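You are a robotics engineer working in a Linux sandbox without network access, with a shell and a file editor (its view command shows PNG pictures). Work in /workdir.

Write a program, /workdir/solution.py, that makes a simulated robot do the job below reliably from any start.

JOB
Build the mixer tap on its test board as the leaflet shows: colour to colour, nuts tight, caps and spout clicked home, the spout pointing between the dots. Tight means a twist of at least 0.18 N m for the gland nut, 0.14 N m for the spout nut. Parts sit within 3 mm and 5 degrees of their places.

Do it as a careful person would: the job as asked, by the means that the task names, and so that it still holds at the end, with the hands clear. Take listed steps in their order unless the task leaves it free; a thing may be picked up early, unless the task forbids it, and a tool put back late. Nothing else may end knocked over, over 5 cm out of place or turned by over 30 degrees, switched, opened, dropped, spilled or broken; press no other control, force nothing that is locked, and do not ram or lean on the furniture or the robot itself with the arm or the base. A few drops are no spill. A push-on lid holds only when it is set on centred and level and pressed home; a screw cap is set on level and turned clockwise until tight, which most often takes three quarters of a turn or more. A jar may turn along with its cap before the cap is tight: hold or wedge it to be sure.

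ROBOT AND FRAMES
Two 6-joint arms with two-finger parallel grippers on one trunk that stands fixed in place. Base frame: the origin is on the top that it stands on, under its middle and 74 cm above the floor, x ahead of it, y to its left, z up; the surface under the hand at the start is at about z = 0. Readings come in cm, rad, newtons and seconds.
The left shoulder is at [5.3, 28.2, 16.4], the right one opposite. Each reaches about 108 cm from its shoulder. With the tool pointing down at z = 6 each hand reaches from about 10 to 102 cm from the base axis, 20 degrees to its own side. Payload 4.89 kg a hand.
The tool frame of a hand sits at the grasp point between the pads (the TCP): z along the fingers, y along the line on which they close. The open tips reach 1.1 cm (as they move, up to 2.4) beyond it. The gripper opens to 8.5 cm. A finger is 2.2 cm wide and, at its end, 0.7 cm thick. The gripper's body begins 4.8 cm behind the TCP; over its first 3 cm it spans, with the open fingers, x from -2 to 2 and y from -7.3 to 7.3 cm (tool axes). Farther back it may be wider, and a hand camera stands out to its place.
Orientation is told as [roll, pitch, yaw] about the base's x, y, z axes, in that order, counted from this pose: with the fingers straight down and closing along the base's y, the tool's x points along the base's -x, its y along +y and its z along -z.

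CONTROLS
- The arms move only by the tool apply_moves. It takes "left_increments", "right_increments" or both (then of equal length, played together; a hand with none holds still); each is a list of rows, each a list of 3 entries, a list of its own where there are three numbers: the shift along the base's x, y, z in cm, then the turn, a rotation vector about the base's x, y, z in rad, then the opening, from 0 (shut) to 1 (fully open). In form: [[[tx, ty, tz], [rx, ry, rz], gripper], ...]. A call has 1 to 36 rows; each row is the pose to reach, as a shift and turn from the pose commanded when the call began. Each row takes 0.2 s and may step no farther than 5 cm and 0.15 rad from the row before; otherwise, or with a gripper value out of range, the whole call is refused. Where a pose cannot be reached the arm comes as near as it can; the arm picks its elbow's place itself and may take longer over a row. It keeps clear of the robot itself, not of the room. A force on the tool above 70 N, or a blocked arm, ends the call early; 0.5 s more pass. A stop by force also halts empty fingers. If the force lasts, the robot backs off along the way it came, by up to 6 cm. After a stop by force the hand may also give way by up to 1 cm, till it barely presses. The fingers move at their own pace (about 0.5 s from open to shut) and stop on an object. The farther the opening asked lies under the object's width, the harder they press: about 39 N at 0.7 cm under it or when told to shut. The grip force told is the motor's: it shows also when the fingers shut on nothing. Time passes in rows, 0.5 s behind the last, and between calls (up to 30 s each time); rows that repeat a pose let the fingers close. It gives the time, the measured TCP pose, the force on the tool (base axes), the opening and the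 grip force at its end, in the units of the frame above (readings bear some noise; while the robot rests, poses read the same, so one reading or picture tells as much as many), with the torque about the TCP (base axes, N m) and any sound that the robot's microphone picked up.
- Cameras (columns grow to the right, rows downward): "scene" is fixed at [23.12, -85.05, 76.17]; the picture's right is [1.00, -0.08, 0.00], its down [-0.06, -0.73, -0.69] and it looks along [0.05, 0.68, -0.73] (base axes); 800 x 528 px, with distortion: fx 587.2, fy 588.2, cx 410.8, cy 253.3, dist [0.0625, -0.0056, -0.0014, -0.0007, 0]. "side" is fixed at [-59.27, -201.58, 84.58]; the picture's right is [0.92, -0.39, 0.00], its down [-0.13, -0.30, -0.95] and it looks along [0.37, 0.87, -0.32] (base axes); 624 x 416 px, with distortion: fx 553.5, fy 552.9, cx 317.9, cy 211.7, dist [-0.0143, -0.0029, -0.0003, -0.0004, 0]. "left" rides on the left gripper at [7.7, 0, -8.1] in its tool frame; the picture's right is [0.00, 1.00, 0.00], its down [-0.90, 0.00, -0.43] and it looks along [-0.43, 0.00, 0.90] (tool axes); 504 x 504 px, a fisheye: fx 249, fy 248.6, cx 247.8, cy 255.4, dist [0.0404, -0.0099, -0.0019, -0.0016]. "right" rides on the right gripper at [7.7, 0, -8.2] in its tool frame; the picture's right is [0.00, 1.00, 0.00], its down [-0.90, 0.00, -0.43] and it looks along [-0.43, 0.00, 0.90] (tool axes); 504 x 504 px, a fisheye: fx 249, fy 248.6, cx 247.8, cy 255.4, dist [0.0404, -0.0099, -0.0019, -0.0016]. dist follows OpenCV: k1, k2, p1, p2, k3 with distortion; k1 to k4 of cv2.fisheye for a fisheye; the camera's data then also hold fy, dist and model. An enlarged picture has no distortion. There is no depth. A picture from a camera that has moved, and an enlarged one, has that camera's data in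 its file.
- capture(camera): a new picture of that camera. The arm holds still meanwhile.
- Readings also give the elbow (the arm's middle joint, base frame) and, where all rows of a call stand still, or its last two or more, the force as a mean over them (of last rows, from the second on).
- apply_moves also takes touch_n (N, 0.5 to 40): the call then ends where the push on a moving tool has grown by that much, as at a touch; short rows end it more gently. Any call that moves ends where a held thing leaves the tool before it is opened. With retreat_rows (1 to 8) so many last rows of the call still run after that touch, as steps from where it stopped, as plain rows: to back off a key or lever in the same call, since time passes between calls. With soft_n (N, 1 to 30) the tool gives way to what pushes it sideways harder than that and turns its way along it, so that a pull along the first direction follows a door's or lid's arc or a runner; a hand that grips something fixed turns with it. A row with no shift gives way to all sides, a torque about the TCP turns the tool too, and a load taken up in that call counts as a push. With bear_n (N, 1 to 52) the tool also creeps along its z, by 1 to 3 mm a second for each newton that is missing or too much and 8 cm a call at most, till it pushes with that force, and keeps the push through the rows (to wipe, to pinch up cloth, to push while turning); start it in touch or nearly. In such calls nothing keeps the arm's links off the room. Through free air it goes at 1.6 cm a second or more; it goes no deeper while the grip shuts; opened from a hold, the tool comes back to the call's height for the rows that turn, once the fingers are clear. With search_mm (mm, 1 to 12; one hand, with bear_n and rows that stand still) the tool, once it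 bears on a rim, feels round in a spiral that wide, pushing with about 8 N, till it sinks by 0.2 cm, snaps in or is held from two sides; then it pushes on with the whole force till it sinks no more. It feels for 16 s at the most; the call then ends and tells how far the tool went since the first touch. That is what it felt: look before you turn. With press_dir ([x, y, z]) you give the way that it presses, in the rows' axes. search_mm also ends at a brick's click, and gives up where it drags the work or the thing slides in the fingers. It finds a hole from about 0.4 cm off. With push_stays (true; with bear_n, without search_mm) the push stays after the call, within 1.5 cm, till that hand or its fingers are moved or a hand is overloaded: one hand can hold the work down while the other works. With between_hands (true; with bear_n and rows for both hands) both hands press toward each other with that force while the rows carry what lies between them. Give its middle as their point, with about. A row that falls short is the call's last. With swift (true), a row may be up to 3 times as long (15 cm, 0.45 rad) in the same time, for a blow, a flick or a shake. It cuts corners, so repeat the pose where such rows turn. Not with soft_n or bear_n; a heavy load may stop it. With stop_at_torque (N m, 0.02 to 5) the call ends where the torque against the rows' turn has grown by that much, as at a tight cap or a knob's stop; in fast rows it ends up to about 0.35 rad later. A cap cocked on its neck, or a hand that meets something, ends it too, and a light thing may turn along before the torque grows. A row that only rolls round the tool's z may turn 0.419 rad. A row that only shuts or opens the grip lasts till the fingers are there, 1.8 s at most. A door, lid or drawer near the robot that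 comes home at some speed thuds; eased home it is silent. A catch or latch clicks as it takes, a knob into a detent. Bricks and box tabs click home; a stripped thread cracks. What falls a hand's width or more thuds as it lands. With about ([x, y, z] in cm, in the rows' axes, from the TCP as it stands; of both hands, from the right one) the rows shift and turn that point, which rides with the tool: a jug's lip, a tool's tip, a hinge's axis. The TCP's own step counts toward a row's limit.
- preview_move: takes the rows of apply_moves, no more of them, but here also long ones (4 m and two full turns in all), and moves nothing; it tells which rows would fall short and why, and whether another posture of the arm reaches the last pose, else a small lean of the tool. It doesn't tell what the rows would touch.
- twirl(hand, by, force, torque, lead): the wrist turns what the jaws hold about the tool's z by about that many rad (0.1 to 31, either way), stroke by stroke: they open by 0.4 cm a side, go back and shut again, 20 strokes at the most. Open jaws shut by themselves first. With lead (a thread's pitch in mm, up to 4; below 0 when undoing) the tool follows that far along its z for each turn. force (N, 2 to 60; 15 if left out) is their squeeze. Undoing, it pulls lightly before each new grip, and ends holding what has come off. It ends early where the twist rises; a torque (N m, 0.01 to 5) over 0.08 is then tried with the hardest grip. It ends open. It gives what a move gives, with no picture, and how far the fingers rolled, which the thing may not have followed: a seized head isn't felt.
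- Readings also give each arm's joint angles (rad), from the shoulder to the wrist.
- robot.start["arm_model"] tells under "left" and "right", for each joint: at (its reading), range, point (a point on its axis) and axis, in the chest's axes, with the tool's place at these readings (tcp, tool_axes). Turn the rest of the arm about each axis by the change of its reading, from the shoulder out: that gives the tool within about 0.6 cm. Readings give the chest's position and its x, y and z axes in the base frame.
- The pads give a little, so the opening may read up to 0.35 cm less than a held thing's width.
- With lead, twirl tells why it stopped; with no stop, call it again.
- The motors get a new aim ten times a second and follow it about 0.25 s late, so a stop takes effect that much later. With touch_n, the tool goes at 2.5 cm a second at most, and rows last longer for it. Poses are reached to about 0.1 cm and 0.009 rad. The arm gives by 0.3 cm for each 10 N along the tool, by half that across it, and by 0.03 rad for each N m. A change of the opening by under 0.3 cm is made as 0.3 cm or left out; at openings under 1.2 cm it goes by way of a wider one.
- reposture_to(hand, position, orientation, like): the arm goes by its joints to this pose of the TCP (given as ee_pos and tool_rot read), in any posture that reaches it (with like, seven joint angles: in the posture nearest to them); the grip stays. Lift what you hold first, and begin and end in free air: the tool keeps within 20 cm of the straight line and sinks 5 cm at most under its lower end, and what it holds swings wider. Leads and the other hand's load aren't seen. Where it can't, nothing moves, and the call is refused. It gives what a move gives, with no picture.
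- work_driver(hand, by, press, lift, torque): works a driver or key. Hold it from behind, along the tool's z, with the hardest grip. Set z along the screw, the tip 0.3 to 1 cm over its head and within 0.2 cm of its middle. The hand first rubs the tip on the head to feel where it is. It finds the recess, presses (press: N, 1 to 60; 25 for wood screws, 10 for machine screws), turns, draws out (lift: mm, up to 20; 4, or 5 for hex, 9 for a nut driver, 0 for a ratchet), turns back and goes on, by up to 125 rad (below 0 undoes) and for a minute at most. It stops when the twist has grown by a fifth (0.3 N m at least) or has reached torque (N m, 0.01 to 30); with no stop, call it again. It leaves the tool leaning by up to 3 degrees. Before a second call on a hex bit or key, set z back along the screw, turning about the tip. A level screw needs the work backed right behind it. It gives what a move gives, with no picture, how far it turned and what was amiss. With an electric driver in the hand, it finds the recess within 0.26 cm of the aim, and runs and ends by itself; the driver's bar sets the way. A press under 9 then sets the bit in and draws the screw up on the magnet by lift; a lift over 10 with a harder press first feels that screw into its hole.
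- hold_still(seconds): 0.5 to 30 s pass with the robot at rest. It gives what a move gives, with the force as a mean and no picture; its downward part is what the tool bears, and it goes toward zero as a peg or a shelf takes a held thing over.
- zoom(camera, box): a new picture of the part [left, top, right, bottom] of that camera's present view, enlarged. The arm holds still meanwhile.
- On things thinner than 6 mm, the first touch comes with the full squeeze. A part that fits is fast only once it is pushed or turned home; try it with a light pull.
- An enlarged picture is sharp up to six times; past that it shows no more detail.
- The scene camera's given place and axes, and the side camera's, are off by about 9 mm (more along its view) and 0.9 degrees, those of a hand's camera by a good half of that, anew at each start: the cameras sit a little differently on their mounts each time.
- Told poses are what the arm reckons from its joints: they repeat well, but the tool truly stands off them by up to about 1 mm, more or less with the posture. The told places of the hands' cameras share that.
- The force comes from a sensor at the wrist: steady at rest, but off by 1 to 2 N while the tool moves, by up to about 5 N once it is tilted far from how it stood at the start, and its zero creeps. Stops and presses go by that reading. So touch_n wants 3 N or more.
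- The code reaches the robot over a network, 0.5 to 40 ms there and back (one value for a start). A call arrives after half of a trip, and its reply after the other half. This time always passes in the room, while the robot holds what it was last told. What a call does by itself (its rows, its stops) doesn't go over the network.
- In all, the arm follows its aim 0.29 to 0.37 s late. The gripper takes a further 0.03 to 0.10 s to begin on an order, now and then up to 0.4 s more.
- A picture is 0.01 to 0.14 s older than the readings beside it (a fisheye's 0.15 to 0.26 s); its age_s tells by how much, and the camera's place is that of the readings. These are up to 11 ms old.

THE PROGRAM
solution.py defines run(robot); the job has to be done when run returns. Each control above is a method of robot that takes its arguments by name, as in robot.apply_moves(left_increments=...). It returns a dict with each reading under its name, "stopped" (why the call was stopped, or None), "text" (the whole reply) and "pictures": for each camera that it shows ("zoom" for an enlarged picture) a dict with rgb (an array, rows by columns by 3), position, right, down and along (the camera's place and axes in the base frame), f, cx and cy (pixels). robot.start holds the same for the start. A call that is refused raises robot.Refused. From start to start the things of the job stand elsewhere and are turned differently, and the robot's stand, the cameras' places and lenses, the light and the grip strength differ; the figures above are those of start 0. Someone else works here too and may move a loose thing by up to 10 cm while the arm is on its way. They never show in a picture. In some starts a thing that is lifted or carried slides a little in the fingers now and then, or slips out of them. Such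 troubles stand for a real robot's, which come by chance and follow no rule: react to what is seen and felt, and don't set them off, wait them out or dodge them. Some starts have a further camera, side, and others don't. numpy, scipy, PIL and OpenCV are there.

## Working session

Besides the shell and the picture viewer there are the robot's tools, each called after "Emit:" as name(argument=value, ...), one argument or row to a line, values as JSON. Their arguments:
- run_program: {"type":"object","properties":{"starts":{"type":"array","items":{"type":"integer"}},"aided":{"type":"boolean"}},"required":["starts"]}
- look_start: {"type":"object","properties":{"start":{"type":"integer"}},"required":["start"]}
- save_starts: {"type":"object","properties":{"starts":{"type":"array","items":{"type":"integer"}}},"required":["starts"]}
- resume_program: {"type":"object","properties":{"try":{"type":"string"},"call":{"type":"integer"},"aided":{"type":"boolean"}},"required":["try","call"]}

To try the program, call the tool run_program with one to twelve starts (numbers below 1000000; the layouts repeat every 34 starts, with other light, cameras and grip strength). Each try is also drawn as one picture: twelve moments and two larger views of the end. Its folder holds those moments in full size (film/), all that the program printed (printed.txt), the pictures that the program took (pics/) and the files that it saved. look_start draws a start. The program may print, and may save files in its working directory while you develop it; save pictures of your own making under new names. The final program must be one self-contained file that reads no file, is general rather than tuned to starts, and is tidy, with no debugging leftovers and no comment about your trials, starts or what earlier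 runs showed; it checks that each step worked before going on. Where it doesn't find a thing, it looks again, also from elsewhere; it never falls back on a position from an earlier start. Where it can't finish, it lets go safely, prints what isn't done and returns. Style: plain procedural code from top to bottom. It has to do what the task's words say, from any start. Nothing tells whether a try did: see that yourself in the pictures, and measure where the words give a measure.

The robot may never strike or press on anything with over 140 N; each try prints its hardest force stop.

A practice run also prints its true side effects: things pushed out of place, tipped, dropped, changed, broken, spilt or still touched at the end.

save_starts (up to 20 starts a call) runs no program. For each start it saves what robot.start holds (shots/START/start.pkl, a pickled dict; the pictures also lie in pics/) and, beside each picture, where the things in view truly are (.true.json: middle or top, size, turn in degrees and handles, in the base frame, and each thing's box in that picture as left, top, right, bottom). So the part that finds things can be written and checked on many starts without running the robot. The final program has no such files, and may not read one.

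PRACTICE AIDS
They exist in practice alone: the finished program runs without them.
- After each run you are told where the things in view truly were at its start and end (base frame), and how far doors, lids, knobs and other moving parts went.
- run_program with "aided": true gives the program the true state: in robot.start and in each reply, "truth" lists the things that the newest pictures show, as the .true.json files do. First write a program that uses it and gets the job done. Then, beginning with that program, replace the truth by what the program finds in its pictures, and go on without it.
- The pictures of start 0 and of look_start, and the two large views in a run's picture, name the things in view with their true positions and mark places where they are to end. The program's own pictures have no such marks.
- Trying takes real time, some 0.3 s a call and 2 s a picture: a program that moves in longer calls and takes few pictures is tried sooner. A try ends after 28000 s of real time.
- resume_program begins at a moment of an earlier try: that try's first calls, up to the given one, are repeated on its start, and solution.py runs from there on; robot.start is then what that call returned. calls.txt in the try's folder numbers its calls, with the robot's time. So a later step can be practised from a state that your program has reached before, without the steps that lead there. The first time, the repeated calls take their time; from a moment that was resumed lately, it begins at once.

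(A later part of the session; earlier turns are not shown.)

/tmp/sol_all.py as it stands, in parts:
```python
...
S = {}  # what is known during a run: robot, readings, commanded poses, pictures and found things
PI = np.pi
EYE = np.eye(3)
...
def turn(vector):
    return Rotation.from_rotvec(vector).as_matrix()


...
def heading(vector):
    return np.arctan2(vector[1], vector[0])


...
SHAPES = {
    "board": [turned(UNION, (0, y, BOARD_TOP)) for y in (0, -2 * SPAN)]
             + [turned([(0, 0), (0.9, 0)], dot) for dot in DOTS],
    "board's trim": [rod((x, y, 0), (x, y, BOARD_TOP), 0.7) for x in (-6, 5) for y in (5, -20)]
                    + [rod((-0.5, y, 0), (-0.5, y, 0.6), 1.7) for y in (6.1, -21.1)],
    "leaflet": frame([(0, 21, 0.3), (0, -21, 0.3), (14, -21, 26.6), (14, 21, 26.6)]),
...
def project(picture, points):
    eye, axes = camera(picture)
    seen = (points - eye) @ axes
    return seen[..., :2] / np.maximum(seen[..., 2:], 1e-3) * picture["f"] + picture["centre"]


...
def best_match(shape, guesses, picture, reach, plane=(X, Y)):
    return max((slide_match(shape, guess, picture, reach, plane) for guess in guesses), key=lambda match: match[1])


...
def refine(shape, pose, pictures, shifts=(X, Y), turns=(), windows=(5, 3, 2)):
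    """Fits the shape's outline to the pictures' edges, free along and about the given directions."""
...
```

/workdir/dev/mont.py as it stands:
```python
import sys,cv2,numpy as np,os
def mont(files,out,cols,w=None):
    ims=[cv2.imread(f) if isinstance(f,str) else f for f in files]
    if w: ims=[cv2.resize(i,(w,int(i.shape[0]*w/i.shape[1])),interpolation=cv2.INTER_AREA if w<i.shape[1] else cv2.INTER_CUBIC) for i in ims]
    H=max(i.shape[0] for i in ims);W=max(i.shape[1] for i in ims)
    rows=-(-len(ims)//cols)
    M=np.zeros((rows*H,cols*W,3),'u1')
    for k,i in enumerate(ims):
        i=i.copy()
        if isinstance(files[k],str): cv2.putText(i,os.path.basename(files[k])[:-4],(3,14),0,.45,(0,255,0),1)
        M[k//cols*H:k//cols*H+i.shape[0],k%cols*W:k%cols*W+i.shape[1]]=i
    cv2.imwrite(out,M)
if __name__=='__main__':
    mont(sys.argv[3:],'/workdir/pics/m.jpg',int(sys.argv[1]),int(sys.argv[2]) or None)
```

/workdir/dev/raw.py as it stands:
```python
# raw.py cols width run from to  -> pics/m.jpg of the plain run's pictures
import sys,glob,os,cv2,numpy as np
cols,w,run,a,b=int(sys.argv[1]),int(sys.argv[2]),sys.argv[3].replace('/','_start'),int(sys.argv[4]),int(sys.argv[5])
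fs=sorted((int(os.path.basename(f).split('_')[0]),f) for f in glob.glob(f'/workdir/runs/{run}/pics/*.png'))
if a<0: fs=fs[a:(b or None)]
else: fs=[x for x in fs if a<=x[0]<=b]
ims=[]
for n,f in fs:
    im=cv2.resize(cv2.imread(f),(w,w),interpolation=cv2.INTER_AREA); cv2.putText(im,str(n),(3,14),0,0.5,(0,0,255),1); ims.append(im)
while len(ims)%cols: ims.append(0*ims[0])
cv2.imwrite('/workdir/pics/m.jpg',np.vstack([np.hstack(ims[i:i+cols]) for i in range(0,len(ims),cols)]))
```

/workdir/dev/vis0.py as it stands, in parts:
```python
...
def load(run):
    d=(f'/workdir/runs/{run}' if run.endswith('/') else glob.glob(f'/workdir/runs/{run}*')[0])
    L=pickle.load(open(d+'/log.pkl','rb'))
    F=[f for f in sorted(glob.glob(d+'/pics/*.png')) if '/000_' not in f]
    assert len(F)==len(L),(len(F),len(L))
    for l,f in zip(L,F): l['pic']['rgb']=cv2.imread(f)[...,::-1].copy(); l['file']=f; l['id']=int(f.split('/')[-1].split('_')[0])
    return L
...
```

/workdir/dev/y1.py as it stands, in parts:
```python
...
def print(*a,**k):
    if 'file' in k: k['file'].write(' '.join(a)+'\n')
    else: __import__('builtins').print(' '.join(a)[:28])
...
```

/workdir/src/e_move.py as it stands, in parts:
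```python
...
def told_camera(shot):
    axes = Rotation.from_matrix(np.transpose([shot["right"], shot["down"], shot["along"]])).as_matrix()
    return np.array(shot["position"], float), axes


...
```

Emit:
run_program(
  starts=[93,94,95,96,97,99,100,101,102,103,104,118],
)

```text
start 93: the program ran to its end; ended at 1705 s after 887 calls; force stops 0; side effects: none; picture: runs/069_start93/film.png
truly, at the start (base frame, cm): mixer body middle [16.9, 8.9, 3.1], turned -53.0 degrees; wall rose middle [53.9, -34.7, 0.8], turned -47.0 degrees; union seal middle [22.2, -11.7, 0.4], turned 61.0 degrees; red cartridge middle [27.1, -34.9, 3.5], turned 85.0 degrees; valve cover middle [19.5, 31.8, 1.0], turned 70.0 degrees; cross lever middle [21.4, -20.7, 0.9], turned 81.0 degrees; wall rose middle [38.1, -43.9, 0.8], turned 145.0 degrees; union seal middle [32.5, -23.4, 0.4], turned -83.0 degrees; blue cartridge middle [39.1, 17.9, 3.5], turned 44.0 degrees; valve cover middle [43.7, 10.0, 1.0], turned -38.0 degrees; cross lever middle [44.6, -19.9, 0.9], turned 22.0 degrees; spout bush middle [34.5, -29.8, 1.6], turned 138.0 degrees; spout ring middle [45.0, -6.2, 0.4], turned -84.0 degrees; gland nut middle [27.8, 25.5, 0.7], turned -65.0 degrees; red index cap middle [53.6, 19.8, 0.6], turned -122.0 degrees; gland nut middle [36.5, 28.4, 0.7], turned 138.0 degrees
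truly, at the end (base frame, cm): mixer body middle [31.5, 4.9, 6.7], turned -90.0 degrees; wall rose middle [31.5, 12.5, 2.6], turned -32.0 degrees; union seal middle [31.5, -2.5, 5.4], turned 123.0 degrees; red cartridge middle [31.5, 12.4, 10.5], turned 128.0 degrees; valve cover middle [31.4, -2.6, 10.5], turned 26.0 degrees; cross lever middle [31.4, -2.6, 12.4], turned 90.0 degrees; wall rose middle [31.5, -2.5, 2.6], turned 160.0 degrees; union seal middle [31.5, 12.5, 5.4], turned -53.0 degrees; blue cartridge middle [31.5, -2.6, 10.5], turned 14.0 degrees; valve cover middle [31.4, 12.4, 10.5], turned -22.0 degrees; cross lever middle [31.4, 12.4, 12.4], turned 90.0 degrees; spout bush middle [31.5, 4.9, 9.0], turned 152.0 degrees; spout ring middle [31.4, 4.9, 10.2], turned -150.0 degrees; gland nut middle [31.5, -2.6, 9.9], turned -77.0 degrees; red index cap middle [31.5, 12.4, 14.0], turned -32.0 degrees; gland nut middle [31.5, 12.4, 9.9], turned 94.0 degrees
The tap is built.

start 94: the program ran to its end; ended at 2202 s after 1067 calls; force stops 0; side effects: none; picture: runs/069_start94/film.png
truly, at the start (base frame, cm): mixer body middle [38.2, 6.5, 3.1], turned -95.0 degrees; wall rose middle [6.6, -13.9, 0.8], turned 171.0 degrees; union seal middle [30.0, -41.6, 0.4], turned -112.0 degrees; red cartridge middle [11.3, -24.4, 3.5], turned -55.0 degrees; valve cover middle [29.7, 0.8, 1.0], turned 31.0 degrees; cross lever middle [21.8, -57.8, 0.9], turned 18.0 degrees; wall rose middle [22.0, -46.9, 0.8], turned -83.0 degrees; union seal middle [35.9, -36.1, 0.4], turned -21.0 degrees; blue cartridge middle [36.9, -46.9, 3.5], turned -165.0 degrees; valve cover middle [37.2, -14.3, 1.0], turned 22.0 degrees; cross lever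 middle [10.6, -30.9, 0.9], turned -2.0 degrees; spout bush middle [22.0, -32.2, 1.6], turned -22.0 degrees; spout ring middle [40.0, -24.3, 0.4], turned 84.0 degrees; gland nut middle [12.3, 12.9, 0.7], turned -109.0 degrees; red index cap middle [31.3, 16.1, 0.6], turned -93.0 degrees; gland nut middle [26.3, 14.4, 0.7], turned -82.0 degrees
truly, at the end (base frame, cm): mixer body middle [21.5, -10.0, 6.7], turned -90.0 degrees; wall rose middle [21.4, -2.5, 2.6], turned 170.0 degrees; union seal middle [21.5, -17.5, 5.4], turned -141.0 degrees; red cartridge middle [21.6, -2.5, 10.5], turned -25.0 degrees; valve cover middle [21.5, -17.5, 10.5], turned 167.0 degrees; cross lever middle [21.6, -2.6, 12.4], turned 93.0 degrees; wall rose middle [21.5, -17.6, 2.6], turned -8.0 degrees; union seal middle [21.5, -2.5, 5.4], turned -20.0 degrees; blue cartridge middle [21.5, -17.4, 10.5], turned -102.0 degrees; valve cover middle [21.6, -2.5, 10.5], turned 13.0 degrees; cross lever middle [21.5, -17.4, 12.4], turned -90.0 degrees; spout bush middle [21.5, -10.0, 9.0], turned -8.0 degrees; spout ring middle [21.5, -10.0, 10.2], turned 82.0 degrees; gland nut middle [21.5, -2.5, 9.9], turned -123.0 degrees; red index cap middle [21.6, -2.5, 14.0], turned -92.0 degrees; gland nut middle [21.4, -17.5, 9.9], turned -151.0 degrees
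The union seal has slipped from the fingers; looking for it.
The gland nut has slipped from the fingers; looking for it.
The spout has slipped from the fingers; looking for it.
The tap is built.

start 95: the program ran to its end; ended at 2276 s after 1126 calls; force stops 0; side effects: none; picture: runs/069_start95/film.png
truly, at the start (base frame, cm): mixer body middle [29.4, 59.8, 3.1], turned -99.0 degrees; wall rose middle [22.6, 18.3, 0.8], turned 66.0 degrees; union seal middle [32.6, -9.4, 0.4], turned -22.0 degrees; red cartridge middle [39.3, 13.5, 3.5], turned -151.0 degrees; valve cover middle [22.4, 43.9, 1.0], turned 154.0 degrees; cross lever middle [59.6, -23.3, 0.9], turned 54.0 degrees; wall rose middle [14.4, -13.1, 0.8], turned -70.0 degrees; union seal middle [38.6, -5.9, 0.4], turned -109.0 degrees; blue cartridge middle [15.8, -30.9, 3.5], turned 155.0 degrees; valve cover middle [48.6, 28.7, 1.0], turned 120.0 degrees; cross lever middle [51.0, -3.7, 0.9], turned 96.0 degrees; spout bush middle [15.3, 7.8, 1.6], turned 124.0 degrees; spout ring middle [38.1, 0.5, 0.4], turned -70.0 degrees; gland nut middle [41.7, 23.6, 0.7], turned -96.0 degrees; red index cap middle [36.2, 35.0, 0.6], turned -125.0 degrees; gland nut middle [29.6, 41.7, 0.7], turned -103.0 degrees
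truly, at the end (base frame, cm): mixer body middle [31.4, 15.0, 6.7], turned -90.0 degrees; wall rose middle [31.5, 7.5, 2.6], turned 36.0 degrees; union seal middle [31.5, 22.5, 5.4], turned -37.0 degrees; red cartridge middle [31.5, 22.5, 10.5], turned -133.0 degrees; valve cover middle [31.4, 7.5, 10.5], turned 79.0 degrees; cross lever middle [76.1, -32.1, 0.9], turned -17.0 degrees; wall rose middle [31.5, 22.5, 2.6], turned 21.0 degrees; union seal middle [31.6, 7.5, 5.4], turned -97.0 degrees; blue cartridge middle [31.5, 7.5, 10.5], turned -146.0 degrees; valve cover middle [31.5, 22.4, 10.5], turned 75.0 degrees; cross lever middle [31.4, 22.4, 12.4], turned -90.0 degrees; spout bush middle [31.5, 15.0, 9.0], turned -161.0 degrees; spout ring middle [31.4, 14.9, 10.2], turned -150.0 degrees; gland nut middle [31.4, 22.5, 9.9], turned -86.0 degrees; red index cap middle [36.2, 35.0, 0.6], turned -125.0 degrees; gland nut middle [31.4, 7.5, 9.9], turned -143.0 degrees
The cross lever has slipped from the fingers; looking for it.
Not fitted: cross lever, index cap, index cap, spout

start 96: the program ran to its end; ended at 1846 s after 927 calls; force stops 0; side effects: none; picture: runs/069_start96/film.png
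truly, at the start (base frame, cm): mixer body middle [7.0, 15.4, 3.1], turned -117.0 degrees; wall rose middle [37.2, -38.9, 0.8], turned -144.0 degrees; union seal middle [30.1, -38.6, 0.4], turned -1.0 degrees; red cartridge middle [27.6, -31.1, 3.5], turned 175.0 degrees; valve cover middle [30.8, 24.5, 1.0], turned -167.0 degrees; cross lever middle [60.4, -16.6, 0.9], turned 9.0 degrees; wall rose middle [12.2, 0.4, 0.8], turned 44.0 degrees; union seal middle [10.9, -16.6, 0.4], turned 26.0 degrees; blue cartridge middle [37.8, 6.0, 3.5], turned -78.0 degrees; valve cover middle [21.1, 12.5, 1.0], turned 70.0 degrees; cross lever middle [28.7, -14.3, 0.9], turned -27.0 degrees; spout bush middle [29.8, -21.2, 1.6], turned 79.0 degrees; spout ring middle [42.4, -19.6, 0.4], turned -117.0 degrees; gland nut middle [23.0, 24.7, 0.7], turned -110.0 degrees; red index cap middle [41.6, 18.0, 0.6], turned 31.0 degrees; gland nut middle [27.6, 31.6, 0.7], turned 84.0 degrees
truly, at the end (base frame, cm): mixer body middle [31.5, 5.0, 6.7], turned -90.0 degrees; wall rose middle [31.5, 12.5, 2.6], turned -144.0 degrees; union seal middle [31.5, -2.5, 5.4], turned -16.0 degrees; red cartridge middle [31.6, 12.4, 10.5], turned -141.0 degrees; valve cover middle [31.5, 12.5, 10.5], turned -168.0 degrees; cross lever middle [31.6, 12.5, 12.4], turned 90.0 degrees; wall rose middle [31.4, -2.5, 2.6], turned 150.0 degrees; blue cartridge middle [31.5, -2.5, 10.5], turned -124.0 degrees; valve cover middle [31.5, -2.5, 10.5], turned 100.0 degrees; cross lever middle [31.5, -2.6, 12.4], turned 90.0 degrees; spout bush middle [31.5, 5.0, 9.0], turned 64.0 degrees; spout ring middle [31.5, 5.0, 10.2], turned -95.0 degrees; gland nut middle [31.4, -2.5, 9.9], turned -73.0 degrees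; red index cap middle [31.6, 12.4, 14.0], turned -89.0 degrees; gland nut middle [31.5, 12.5, 9.9], turned 23.0 degrees; blue index cap middle [31.5, -2.5, 14.0], turned -86.0 degrees
The tap is built.

start 97: the program ran to its end; ended at 2009 s after 1052 calls; force stops 0; side effects: none; picture: runs/069_start97/film.png
truly, at the start (base frame, cm): mixer body middle [16.2, 23.4, 3.1], turned -24.0 degrees; wall rose middle [47.0, 6.7, 0.8], turned 14.0 degrees; union seal middle [22.4, -43.4, 0.4], turned 157.0 degrees; red cartridge middle [40.2, -13.0, 3.5], turned -156.0 degrees; valve cover middle [25.2, 55.0, 1.0], turned -81.0 degrees; cross lever middle [38.9, -5.4, 0.9], turned 127.0 degrees; wall rose middle [30.3, -43.6, 0.8], turned 35.0 degrees; union seal middle [50.8, -37.0, 0.4], turned 145.0 degrees; blue cartridge middle [44.8, -17.1, 3.5], turned -94.0 degrees; valve cover middle [42.9, 15.1, 1.0], turned 114.0 degrees; cross lever middle [38.3, -21.2, 0.9], turned -159.0 degrees; spout bush middle [38.8, 2.6, 1.6], turned 60.0 degrees; spout ring middle [30.5, -28.0, 0.4], turned -175.0 degrees; gland nut middle [34.1, 24.0, 0.7], turned 78.0 degrees; red index cap middle [42.4, 29.5, 0.6], turned -116.0 degrees; gland nut middle [25.8, 36.4, 0.7], turned -116.0 degrees
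truly, at the end (base frame, cm): mixer body middle [31.5, 5.0, 6.7], turned -91.0 degrees; wall rose middle [31.5, 12.5, 2.6], turned 13.0 degrees; red cartridge middle [31.6, 12.5, 10.5], turned -81.0 degrees; valve cover middle [31.5, -2.5, 10.5], turned 159.0 degrees; cross lever middle [31.5, -2.5, 12.4], turned -86.0 degrees; wall rose middle [31.5, -2.5, 2.6], turned 52.0 degrees; union seal middle [31.5, 12.5, 5.4], turned 170.0 degrees; blue cartridge middle [31.5, -2.5, 10.5], turned -65.0 degrees; valve cover middle [31.5, 12.5, 10.5], turned 114.0 degrees; cross lever middle [31.6, 12.6, 12.4], turned 90.0 degrees; spout bush middle [31.5, 5.0, 9.0], turned 105.0 degrees; spout ring middle [31.5, 5.0, 10.2], turned -131.0 degrees; gland nut middle [31.5, -2.5, 9.9], turned 66.0 degrees; red index cap middle [31.6, 12.5, 14.0], turned -115.0 degrees; gland nut middle [31.6, 12.5, 9.9], turned -144.0 degrees; blue index cap middle [31.5, -2.5, 14.0], turned -129.0 degrees
The tap is built.

start 99: the program ran to its end; ended at 1789 s after 947 calls; force stops 0; side effects: none; picture: runs/069_start99/film.png
truly, at the start (base frame, cm): mixer body middle [51.3, 30.9, 3.1], turned -165.0 degrees; wall rose middle [19.6, -28.5, 0.8], turned -99.0 degrees; union seal middle [41.0, -48.4, 0.4], turned -152.0 degrees; red cartridge middle [20.0, -0.7, 3.5], turned 3.0 degrees; valve cover middle [13.5, 19.9, 1.0], turned -165.0 degrees; cross lever middle [38.9, -27.8, 0.9], turned -6.0 degrees; wall rose middle [53.9, -32.8, 0.8], turned 79.0 degrees; union seal middle [26.6, -31.3, 0.4], turned 51.0 degrees; blue cartridge middle [43.0, -1.8, 3.5], turned 5.0 degrees; valve cover middle [46.5, 4.8, 1.0], turned -138.0 degrees; cross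 lever middle [8.3, -15.8, 0.9], turned 77.0 degrees; spout bush middle [42.4, -12.6, 1.6], turned -3.0 degrees; spout ring middle [27.0, -24.7, 0.4], turned -16.0 degrees; gland nut middle [26.5, 13.6, 0.7], turned -20.0 degrees; red index cap middle [33.3, 19.6, 0.6], turned -54.0 degrees; gland nut middle [35.7, 25.8, 0.7], turned -119.0 degrees
truly, at the end (base frame, cm): mixer body middle [31.6, -5.0, 6.7], turned -90.0 degrees; wall rose middle [31.5, -12.5, 2.6], turned -144.0 degrees; union seal middle [31.5, -12.5, 5.4], turned -92.0 degrees; red cartridge middle [31.6, 2.5, 10.5], turned -12.0 degrees; valve cover middle [31.6, 2.5, 10.5], turned -179.0 degrees; cross lever middle [31.6, 2.5, 12.4], turned 85.0 degrees; wall rose middle [31.5, 2.5, 2.6], turned 79.0 degrees; union seal middle [31.5, 2.5, 5.4], turned 50.0 degrees; blue cartridge middle [31.5, -12.5, 10.5], turned 5.0 degrees; valve cover middle [31.5, -12.5, 10.5], turned -75.0 degrees; cross lever middle [31.5, -12.6, 12.4], turned 99.0 degrees; spout bush middle [31.6, -5.0, 9.0], turned -2.0 degrees; spout ring middle [31.6, -5.0, 10.2], turned 15.0 degrees; gland nut middle [31.6, -12.5, 9.9], turned 58.0 degrees; red index cap middle [31.6, 2.5, 14.0], turned -68.0 degrees; gland nut middle [31.5, 2.5, 9.9], turned -166.0 degrees
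The gland nut has slipped from the fingers; looking for it.
The valve cover has slipped from the fingers; looking for it.
The tap is built.

start 100: the program ran to its end; ended at 1821 s after 939 calls; force stops 0; side effects: none; picture: runs/069_start100/film.png
truly, at the start (base frame, cm): mixer body middle [41.6, 6.3, 3.1], turned -84.0 degrees; wall rose middle [51.4, -40.3, 0.8], turned 43.0 degrees; union seal middle [15.8, -28.2, 0.4], turned 107.0 degrees; red cartridge middle [40.7, -12.3, 3.5], turned -127.0 degrees; valve cover middle [36.0, 56.4, 1.0], turned -22.0 degrees; cross lever middle [22.2, 12.1, 0.9], turned -111.0 degrees; wall rose middle [5.1, -23.3, 0.8], turned 97.0 degrees; union seal middle [29.1, -37.5, 0.4], turned -80.0 degrees; blue cartridge middle [49.6, -6.7, 3.5], turned -66.0 degrees; valve cover middle [45.4, 34.1, 1.0], turned 92.0 degrees; cross lever middle [40.4, -29.3, 0.9], turned -46.0 degrees; spout bush middle [29.0, -24.4, 1.6], turned -43.0 degrees; spout ring middle [26.4, -44.4, 0.4], turned -89.0 degrees; gland nut middle [27.8, 22.1, 0.7], turned -116.0 degrees; red index cap middle [48.5, 24.4, 0.6], turned -15.0 degrees; gland nut middle [33.3, 31.1, 0.7], turned -117.0 degrees
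truly, at the end (base frame, cm): mixer body middle [31.5, 5.0, 6.7], turned -91.0 degrees; wall rose middle [31.6, -2.5, 2.6], turned 58.0 degrees; union seal middle [31.6, 12.5, 5.4], turned 165.0 degrees; red cartridge middle [31.6, 12.5, 10.5], turned -111.0 degrees; valve cover middle [31.4, -2.5, 10.5], turned -22.0 degrees; cross lever middle [31.5, -2.6, 12.4], turned 85.0 degrees; wall rose middle [31.5, 12.5, 2.6], turned 142.0 degrees; union seal middle [31.6, -2.5, 5.4], turned -50.0 degrees; blue cartridge middle [31.4, -2.6, 10.5], turned -82.0 degrees; valve cover middle [31.6, 12.5, 10.5], turned 92.0 degrees; cross lever middle [31.6, 12.5, 12.4], turned -90.0 degrees; spout bush middle [31.5, 5.0, 9.0], turned -13.0 degrees; spout ring middle [31.5, 5.0, 10.2], turned -11.0 degrees; gland nut middle [31.4, -2.5, 9.9], turned -23.0 degrees; red index cap middle [31.6, 12.5, 14.0], turned -45.0 degrees; gland nut middle [31.6, 12.5, 9.9], turned -136.0 degrees
The gland nut has slipped from the fingers; looking for it.
The tap is built.

start 101: the program ran to its end; ended at 2010 s after 1040 calls; force stops 0; side effects: none; picture: runs/069_start101/film.png
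truly, at the start (base frame, cm): mixer body middle [11.1, 23.0, 3.1], turned -93.0 degrees; wall rose middle [54.7, -27.8, 0.8], turned 41.0 degrees; union seal middle [45.5, -16.2, 0.4], turned -156.0 degrees; red cartridge middle [17.7, -30.8, 3.5], turned -44.0 degrees; valve cover middle [42.2, 14.1, 1.0], turned -48.0 degrees; cross lever middle [41.9, -7.0, 0.9], turned 115.0 degrees; wall rose middle [38.5, -27.8, 0.8], turned 167.0 degrees; union seal middle [35.2, -39.0, 0.4], turned -82.0 degrees; blue cartridge middle [23.4, 9.5, 3.5], turned -95.0 degrees; valve cover middle [37.6, 36.2, 1.0], turned -109.0 degrees; cross lever middle [24.2, -15.2, 0.9], turned -33.0 degrees; spout bush middle [41.7, 7.7, 1.6], turned 75.0 degrees; spout ring middle [38.8, 1.5, 0.4], turned -22.0 degrees; gland nut middle [23.9, 27.1, 0.7], turned -62.0 degrees; red index cap middle [33.4, 28.4, 0.6], turned -91.0 degrees; gland nut middle [46.8, 26.5, 0.7], turned -77.0 degrees
truly, at the end (base frame, cm): mixer body middle [31.5, 5.0, 6.7], turned -89.0 degrees; wall rose middle [31.5, -2.5, 2.6], turned 41.0 degrees; union seal middle [31.6, 12.5, 5.4], turned -137.0 degrees; valve cover middle [31.6, -2.5, 10.5], turned -119.0 degrees; cross lever middle [31.5, -2.6, 12.4], turned -90.0 degrees; wall rose middle [31.5, 12.5, 2.6], turned -163.0 degrees; union seal middle [31.5, -2.6, 5.4], turned -66.0 degrees; blue cartridge middle [31.6, -2.5, 10.5], turned -109.0 degrees; valve cover middle [31.4, 12.5, 10.5], turned -109.0 degrees; cross lever middle [31.5, 12.5, 12.4], turned -90.0 degrees; spout bush middle [31.4, 5.0, 9.0], turned 60.0 degrees; spout ring middle [31.5, 5.0, 10.2], turned -39.0 degrees; gland nut middle [31.4, 12.5, 9.9], turned -89.0 degrees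; red index cap middle [31.5, 12.4, 14.0], turned -121.0 degrees; gland nut middle [31.6, -2.5, 9.9], turned -77.0 degrees; blue index cap middle [31.6, -2.5, 14.0], turned -108.0 degrees
The valve cover has slipped from the fingers; looking for it.
The valve cover has slipped from the fingers; looking for it.
The cross lever has slipped from the fingers; looking for it.
The tap is built.

start 102: the program ran to its end; ended at 1794 s after 915 calls; force stops 0; side effects: none; picture: runs/069_start102/film.png
truly, at the start (base frame, cm): mixer body middle [12.0, 17.5, 3.1], turned -33.0 degrees; wall rose middle [17.7, -0.1, 0.8], turned -94.0 degrees; union seal middle [14.7, -34.6, 0.4], turned 26.0 degrees; red cartridge middle [36.6, -35.4, 3.5], turned -131.0 degrees; valve cover middle [53.7, 35.3, 1.0], turned 21.0 degrees; cross lever middle [44.2, -16.9, 0.9], turned -37.0 degrees; wall rose middle [19.1, -14.8, 0.8], turned -113.0 degrees; union seal middle [27.1, -19.1, 0.4], turned 171.0 degrees; blue cartridge middle [20.5, -36.6, 3.5], turned 2.0 degrees; valve cover middle [49.2, 7.5, 1.0], turned -40.0 degrees; cross lever middle [49.5, -30.8, 0.9], turned 83.0 degrees; spout bush middle [40.4, -0.1, 1.6], turned -106.0 degrees; spout ring middle [36.9, -51.5, 0.4], turned 130.0 degrees; gland nut middle [34.9, 14.5, 0.7], turned -84.0 degrees; red index cap middle [47.6, 26.2, 0.6], turned 12.0 degrees; gland nut middle [39.7, 32.3, 0.7], turned 68.0 degrees
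truly, at the end (base frame, cm): mixer body middle [31.5, 0.1, 6.7], turned -90.0 degrees; wall rose middle [31.5, -7.5, 2.6], turned -94.0 degrees; union seal middle [31.5, -7.5, 5.4], turned 132.0 degrees; red cartridge middle [31.6, 7.6, 10.5], turned -72.0 degrees; valve cover middle [31.5, -7.4, 10.5], turned -39.0 degrees; cross lever middle [31.6, 7.6, 12.4], turned -90.0 degrees; wall rose middle [31.5, 7.6, 2.6], turned -128.0 degrees; union seal middle [31.5, 7.5, 5.4], turned -129.0 degrees; blue cartridge middle [31.5, -7.5, 10.5], turned 46.0 degrees; valve cover middle [31.5, 7.6, 10.5], turned -55.0 degrees; cross lever middle [31.5, -7.6, 12.4], turned 90.0 degrees; spout bush middle [31.6, 0.0, 9.0], turned -137.0 degrees; spout ring middle [31.5, 0.1, 10.2], turned 164.0 degrees; gland nut middle [31.5, -7.4, 9.9], turned -52.0 degrees; red index cap middle [31.6, 7.6, 14.0], turned 11.0 degrees; gland nut middle [31.5, 7.6, 9.9], turned 10.0 degrees
The tap is built.

start 103: the program ran to its end; ended at 1802 s after 896 calls; force stops 0; side effects: none; picture: runs/069_start103/film.png
truly, at the start (base frame, cm): mixer body middle [21.2, 56.5, 3.1], turned -21.0 degrees; wall rose middle [37.9, -13.1, 0.8], turned 4.0 degrees; union seal middle [43.7, -3.3, 0.4], turned 26.0 degrees; red cartridge middle [17.8, 7.4, 3.5], turned 107.0 degrees; valve cover middle [38.6, 74.9, 1.0], turned 125.0 degrees; cross lever middle [29.7, -17.0, 0.9], turned 118.0 degrees; wall rose middle [7.7, 13.9, 0.8], turned 124.0 degrees; union seal middle [51.2, -15.0, 0.4], turned -129.0 degrees; blue cartridge middle [17.2, 13.8, 3.5], turned 90.0 degrees; valve cover middle [44.3, 56.6, 1.0], turned -59.0 degrees; cross lever middle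 [41.6, 13.7, 0.9], turned -11.0 degrees; spout bush middle [32.0, -2.2, 1.6], turned -58.0 degrees; spout ring middle [5.5, -16.5, 0.4], turned 167.0 degrees; gland nut middle [17.3, 35.8, 0.7], turned -96.0 degrees; red index cap middle [37.6, 47.6, 0.6], turned -37.0 degrees; gland nut middle [28.7, 44.5, 0.7], turned -105.0 degrees
truly, at the end (base frame, cm): mixer body middle [26.5, 20.0, 6.7], turned -91.0 degrees; wall rose middle [26.5, 27.5, 2.6], turned 49.0 degrees; union seal middle [26.6, 12.5, 5.4], turned 56.0 degrees; red cartridge middle [26.6, 27.4, 10.5], turned 151.0 degrees; valve cover middle [26.4, 12.5, 10.5], turned 51.0 degrees; cross lever middle [26.6, 27.4, 12.4], turned 90.0 degrees; wall rose middle [26.5, 12.5, 2.6], turned 138.0 degrees; union seal middle [26.5, 27.5, 5.4], turned -83.0 degrees; blue cartridge middle [26.5, 12.4, 10.5], turned 105.0 degrees; valve cover middle [26.6, 27.5, 10.5], turned -74.0 degrees; cross lever middle [26.5, 12.5, 12.4], turned -90.0 degrees; spout bush middle [26.6, 20.0, 9.0], turned -44.0 degrees; spout ring middle [26.5, 20.0, 10.2], turned 162.0 degrees; gland nut middle [26.4, 12.5, 9.9], turned 128.0 degrees; red index cap middle [26.6, 27.4, 14.0], turned -67.0 degrees; gland nut middle [26.6, 27.5, 9.9], turned -115.0 degrees
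The tap is built.

start 104: the program ran to its end; ended at 2022 s after 992 calls; force stops 0; side effects: none; picture: runs/069_start104/film.png
truly, at the start (base frame, cm): mixer body middle [16.3, 6.8, 3.1], turned -89.0 degrees; wall rose middle [45.3, -28.6, 0.8], turned -85.0 degrees; union seal middle [35.4, -14.8, 0.4], turned 106.0 degrees; red cartridge middle [18.4, -38.3, 3.5], turned 32.0 degrees; valve cover middle [49.6, 26.9, 1.0], turned -67.0 degrees; cross lever middle [40.3, -9.1, 0.9], turned -9.0 degrees; wall rose middle [5.6, -22.7, 0.8], turned -131.0 degrees; union seal middle [20.4, -47.1, 0.4], turned -148.0 degrees; blue cartridge middle [38.8, 11.7, 3.5], turned 171.0 degrees; valve cover middle [31.7, 54.0, 1.0], turned 160.0 degrees; cross lever middle [20.9, -18.8, 0.9], turned 65.0 degrees; spout bush middle [38.6, -32.1, 1.6], turned -75.0 degrees; spout ring middle [30.4, -29.6, 0.4], turned -158.0 degrees; gland nut middle [25.9, 18.4, 0.7], turned -76.0 degrees; red index cap middle [28.8, 30.5, 0.6], turned -116.0 degrees; gland nut middle [18.4, 24.1, 0.7], turned -96.0 degrees
truly, at the end (base frame, cm): mixer body middle [26.5, 0.0, 6.7], turned -89.0 degrees; wall rose middle [26.5, -7.5, 2.6], turned -140.0 degrees; union seal middle [26.5, 7.5, 5.4], turned 106.0 degrees; red cartridge middle [26.5, 7.5, 10.5], turned 108.0 degrees; valve cover middle [26.4, 7.5, 10.5], turned -100.0 degrees; cross lever middle [26.6, -7.5, 12.4], turned 90.0 degrees; wall rose middle [26.5, 7.4, 2.6], turned -86.0 degrees; union seal middle [26.5, -7.5, 5.4], turned -74.0 degrees; blue cartridge middle [26.6, -7.6, 10.5], turned 141.0 degrees; valve cover middle [26.6, -7.5, 10.5], turned 55.0 degrees; cross lever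 middle [26.5, 7.5, 12.4], turned -90.0 degrees; spout bush middle [26.5, 0.1, 9.0], turned -54.0 degrees; spout ring middle [26.5, 0.0, 10.2], turned -122.0 degrees; gland nut middle [26.4, 7.5, 9.9], turned -41.0 degrees; red index cap middle [26.5, 7.5, 14.0], turned -130.0 degrees; gland nut middle [26.6, -7.5, 9.9], turned -137.0 degrees
The tap is built.

start 118: the program ran to its end; ended at 1845 s after 919 calls; force stops 0; side effects: none; picture: runs/069_start118/film.png
truly, at the start (base frame, cm): mixer body middle [35.3, 50.8, 3.1], turned 173.0 degrees; wall rose middle [18.4, -41.7, 0.8], turned -67.0 degrees; union seal middle [22.6, -31.2, 0.4], turned -71.0 degrees; red cartridge middle [19.2, -4.8, 3.5], turned 63.0 degrees; valve cover middle [48.6, 26.1, 1.0], turned -120.0 degrees; cross lever middle [35.4, -45.0, 0.9], turned -161.0 degrees; wall rose middle [38.9, -28.1, 0.8], turned 150.0 degrees; union seal middle [43.8, -41.1, 0.4], turned -150.0 degrees; blue cartridge middle [19.0, -15.9, 3.5], turned 170.0 degrees; valve cover middle [46.9, -3.9, 1.0], turned -171.0 degrees; cross lever middle [23.2, -21.7, 0.9], turned -161.0 degrees; spout bush middle [50.0, -39.4, 1.6], turned -120.0 degrees; spout ring middle [44.6, -20.2, 0.4], turned 136.0 degrees; gland nut middle [19.7, 11.2, 0.7], turned -153.0 degrees; red index cap middle [34.2, 25.1, 0.6], turned -98.0 degrees; gland nut middle [46.4, 9.1, 0.7], turned -129.0 degrees
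truly, at the end (base frame, cm): mixer body middle [31.5, -5.0, 6.7], turned -91.0 degrees; wall rose middle [31.5, -12.6, 2.6], turned 22.0 degrees; union seal middle [31.6, 2.5, 5.4], turned -41.0 degrees; red cartridge middle [31.5, 2.5, 10.5], turned 77.0 degrees; valve cover middle [31.5, 2.5, 10.5], turned -120.0 degrees; cross lever middle [31.5, 2.5, 12.4], turned -90.0 degrees; wall rose middle [31.5, 2.5, 2.6], turned -180.0 degrees; union seal middle [31.6, -12.5, 5.4], turned -120.0 degrees; blue cartridge middle [31.4, -12.6, 10.5], turned -176.0 degrees; valve cover middle [31.4, -12.5, 10.5], turned -171.0 degrees; cross lever middle [31.4, -12.6, 12.4], turned -90.0 degrees; spout bush middle [31.5, -5.0, 9.0], turned -104.0 degrees; spout ring middle [31.5, -5.0, 10.2], turned 169.0 degrees; gland nut middle [31.4, -12.5, 9.9], turned -164.0 degrees; red index cap middle [31.5, 2.5, 14.0], turned -142.0 degrees; gland nut middle [31.6, 2.5, 9.9], turned -157.0 degrees
The tap is built.
```

```bash
cd /workdir; cp solution.py keep/solution_069.py; python dev/raw.py 8 190 069/99 -32 0
```

```text
(no output)
```

View /workdir/pics/m.jpg

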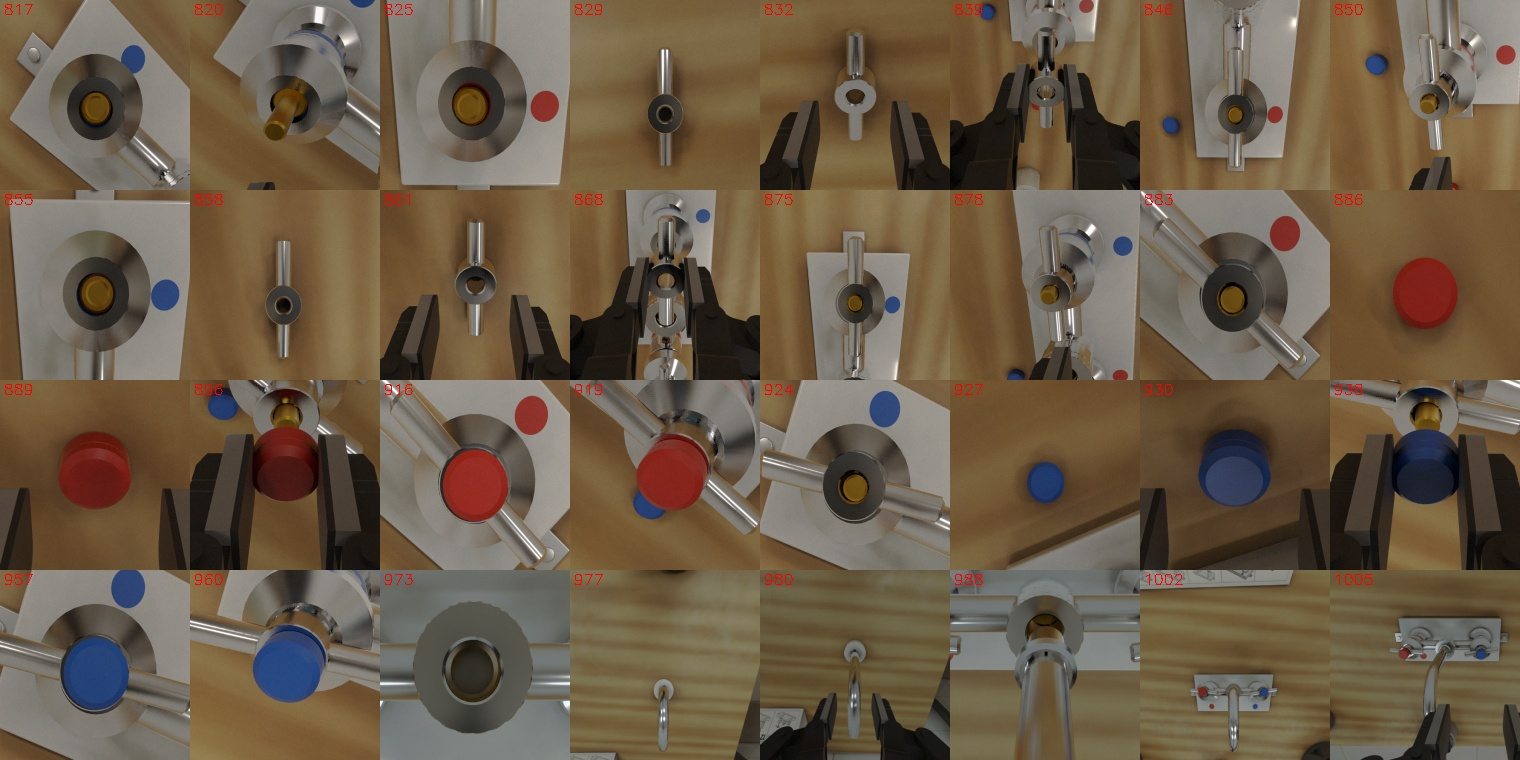

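```bash
cd /workdir/dev && cat > t_lev.py <<'E'
from lib import *
import os
def rawpic(run,n):
    f=f'/workdir/runs/{run}/pics/{n:03d}_zoom'; j=json.load(open(f+'.json'))
    return {'rgb':cv2.imread(f+'.png')[...,::-1].copy(),'f':j['f'],'centre':np.array([j['cx'],j['cy']]),'hand':'left','told':told_camera(j),'edges':{}}
S['fix']={'left':(np.zeros(3),EYE)}
def in_sight(p,pts):
    u=project(p,pts); return ((u>3)&(u<len(p['rgb'])-4)).all(-1)
def yaw_in(run,n,x,y):
    p=rawpic(run,n); sh=SHAPES['cross lever']
    if not in_sight(p,np.array([[x,y,12.5]]))[0]: return None
    pose,fit=best_match(sh,[(np.array([x,y,11.5]),turn((PI/2+a)*Z)) for a in np.arange(-5,6)*.04],p,1.0)
    if fit<.4: return None
    return '%d:%.1f(%.2f)'%(n,np.degrees(heading(refine(sh,pose,[p],EYE,(Z,))[0][1][:,0])),fit)
if __name__=='__main__':
  for run,x,y in (('069_start99',31.5,-5),('069_start100',31.5,5),('069_start97',31.5,5),('069_start94',21.5,-10)):
    ns=sorted(int(os.path.basename(f).split('_')[0]) for f in glob.glob(f'/workdir/runs/{run}/pics/*_zoom.png'))[-(45 if '94' in run else 27):]
    for d in (7.5,-7.5): print(run,d,*filter(None,(yaw_in(run,n,x,y+d) for n in ns)))
E
python t_lev.py; grep -v preview ../runs/069_start99/calls.txt | tail -100 | awk '{printf "%s:%s%s ", $1,$2,($4=="zoom"?"Z":"")}'
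```

```text
827:1570.0 828:1570.0Z 829:1571.2 830:1573.5 831:1575.1 832:1576.9 834:1581.4 835:1581.4Z 836:1582.9 837:1585.0 838:1586.0 839:1587.2 840:1588.8 841:1590.7 842:1592.3 844:1594.3 845:1597.3 846:1598.4 847:1599.4 848:1600.4 849:1601.4 850:1603.1 851:1604.7 853:1607.3 854:1607.3Z 856:1609.8 857:1609.8Z 858:1617.4 861:1621.1 862:1621.1Z 864:1627.4 865:1627.4Z 867:1631.5 868:1631.5Z 869:1632.8 870:1635.0 871:1636.7 872:1638.5 874:1643.6 875:1646.5 876:1646.5Z 877:1648.0 878:1650.2 879:1651.2 880:1652.5 881:1654.1 882:1655.9 883:1657.7 885:1659.8 886:1662.8 887:1663.8 888:1664.9 889:1665.9 890:1666.9 891:1668.5 892:1670.2 894:1672.6 895:1672.6Z 897:1675.1 898:1675.1Z 900:1680.7 901:1685.7 902:1688.9 903:1690.5 906:1695.6 907:1700.6 908:1705.7 909:1709.1 910:1709.1Z 912:1714.2 913:1718.4 914:1718.4Z 916:1722.1 917:1722.1Z 918:1723.5 919:1728.9 920:1730.8 921:1733.2 923:1738.3 924:1742.4 925:1742.4Z 926:1745.6 927:1750.7 928:1751.8 929:1752.8 930:1753.8 931:1754.8 932:1755.9 933:1756.9 934:1758.7 935:1760.3 936:1764.0 938:1767.2 939:1767.2Z 941:1770.3 942:1770.3Z 944:1775.5 945:1780.6 946:1785.6 947:1789.2 Traceback (most recent call last):
  File "/workdir/dev/t_lev.py", line 18, in <module>
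    for d in (7.5,-7.5): print(run,d,*filter(None,(yaw_in(run,n,x,y+d) for n in ns)))
                         ~~~~~^^^^^^^^^^^^^^^^^^^^^^^^^^^^^^^^^^^^^^^^^^^^^^^^^^^^^^^
  File "/workdir/dev/t_lev.py", line 18, in <genexpr>
    for d in (7.5,-7.5): print(run,d,*filter(None,(yaw_in(run,n,x,y+d) for n in ns)))
                                                   ~~~~~~^^^^^^^^^^^^^
  File "/workdir/dev/t_lev.py", line 12, in yaw_in
    pose,fit=best_match(sh,[(np.array([x,y,11.5]),turn((PI/2+a)*Z)) for a in np.arange(-5,6)*.04],p,1.0)
             ~~~~~~~~~~^^^^^^^^^^^^^^^^^^^^^^^^^^^^^^^^^^^^^^^^^^^^^^^^^^^^^^^^^^^^^^^^^^^^^^^^^^^^^^^^^
  File "/tmp/sol_all.py", line 302, in best_match
    return max((slide_match(shape, guess, picture, reach, plane) for guess in guesses), key=lambda match: match[1])
  File "/tmp/sol_all.py", line 302, in <genexpr>
    return max((slide_match(shape, guess, picture, reach, plane) for guess in guesses), key=lambda match: match[1])
                ~~~~~~~~~~~^^^^^^^^^^^^^^^^^^^^^^^^^^^^^^^^^^^^^
  File "/tmp/sol_all.py", line 286, in slide_match
    points, tangents = outline(shape, pose, picture)
                       ~~~~~~~^^^^^^^^^^^^^^^^^^^^^^
  File "/tmp/sol_all.py", line 258, in outline
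    visible = in_sight(picture, points @ pose[1].T + pose[0])
  File "/tmp/sol_all.py", line 223, in in_sight
    eye = S["mount"][picture["hand"]][0]
          ~^^^^^^^^^
KeyError: 'mount'
```

```bash
cd /workdir/dev && sed -i 's/^def yaw_in/import lib; lib.in_sight=in_sight\ndef yaw_in/' t_lev.py && python t_lev.py
```

```text
069_start99 7.5 846:89.5(0.75) 850:89.1(0.52) 883:92.4(0.61) 896:80.8(0.47) 1002:84.5(0.48)
069_start99 -7.5 875:89.1(0.76) 878:89.0(0.52) 924:101.8(0.61) 938:98.8(0.61) 960:99.0(0.40) 1002:99.2(0.52) 1005:92.6(0.51)
069_start100 7.5 845:90.0(0.63) 848:89.9(0.54) 884:88.0(0.54) 995:97.1(0.46) 998:90.6(0.43)
069_start100 -7.5 853:87.3(0.47) 876:84.5(0.63) 879:84.3(0.47) 924:84.4(0.46) 995:85.0(0.44) 998:90.0(0.48)
069_start97 7.5 979:89.7(0.43) 1000:89.6(0.42) 1112:88.3(0.45) 1115:91.2(0.44)
069_start97 -7.5 971:93.3(0.54) 1042:95.1(0.43) 1112:97.4(0.43) 1115:93.0(0.53)
069_start94 7.5 850:89.1(0.75) 853:89.4(0.50) 927:85.4(0.62) 940:83.8(0.46) 1038:84.4(0.49) 1070:92.8(0.42) 1077:96.8(0.43) 1102:86.5(0.44) 1124:91.9(0.41)
069_start94 -7.5 892:87.5(0.45) 913:90.0(0.52) 968:91.8(0.62) 982:83.3(0.46) 1102:91.2(0.47) 1124:90.8(0.40) 1127:94.5(0.47)
```

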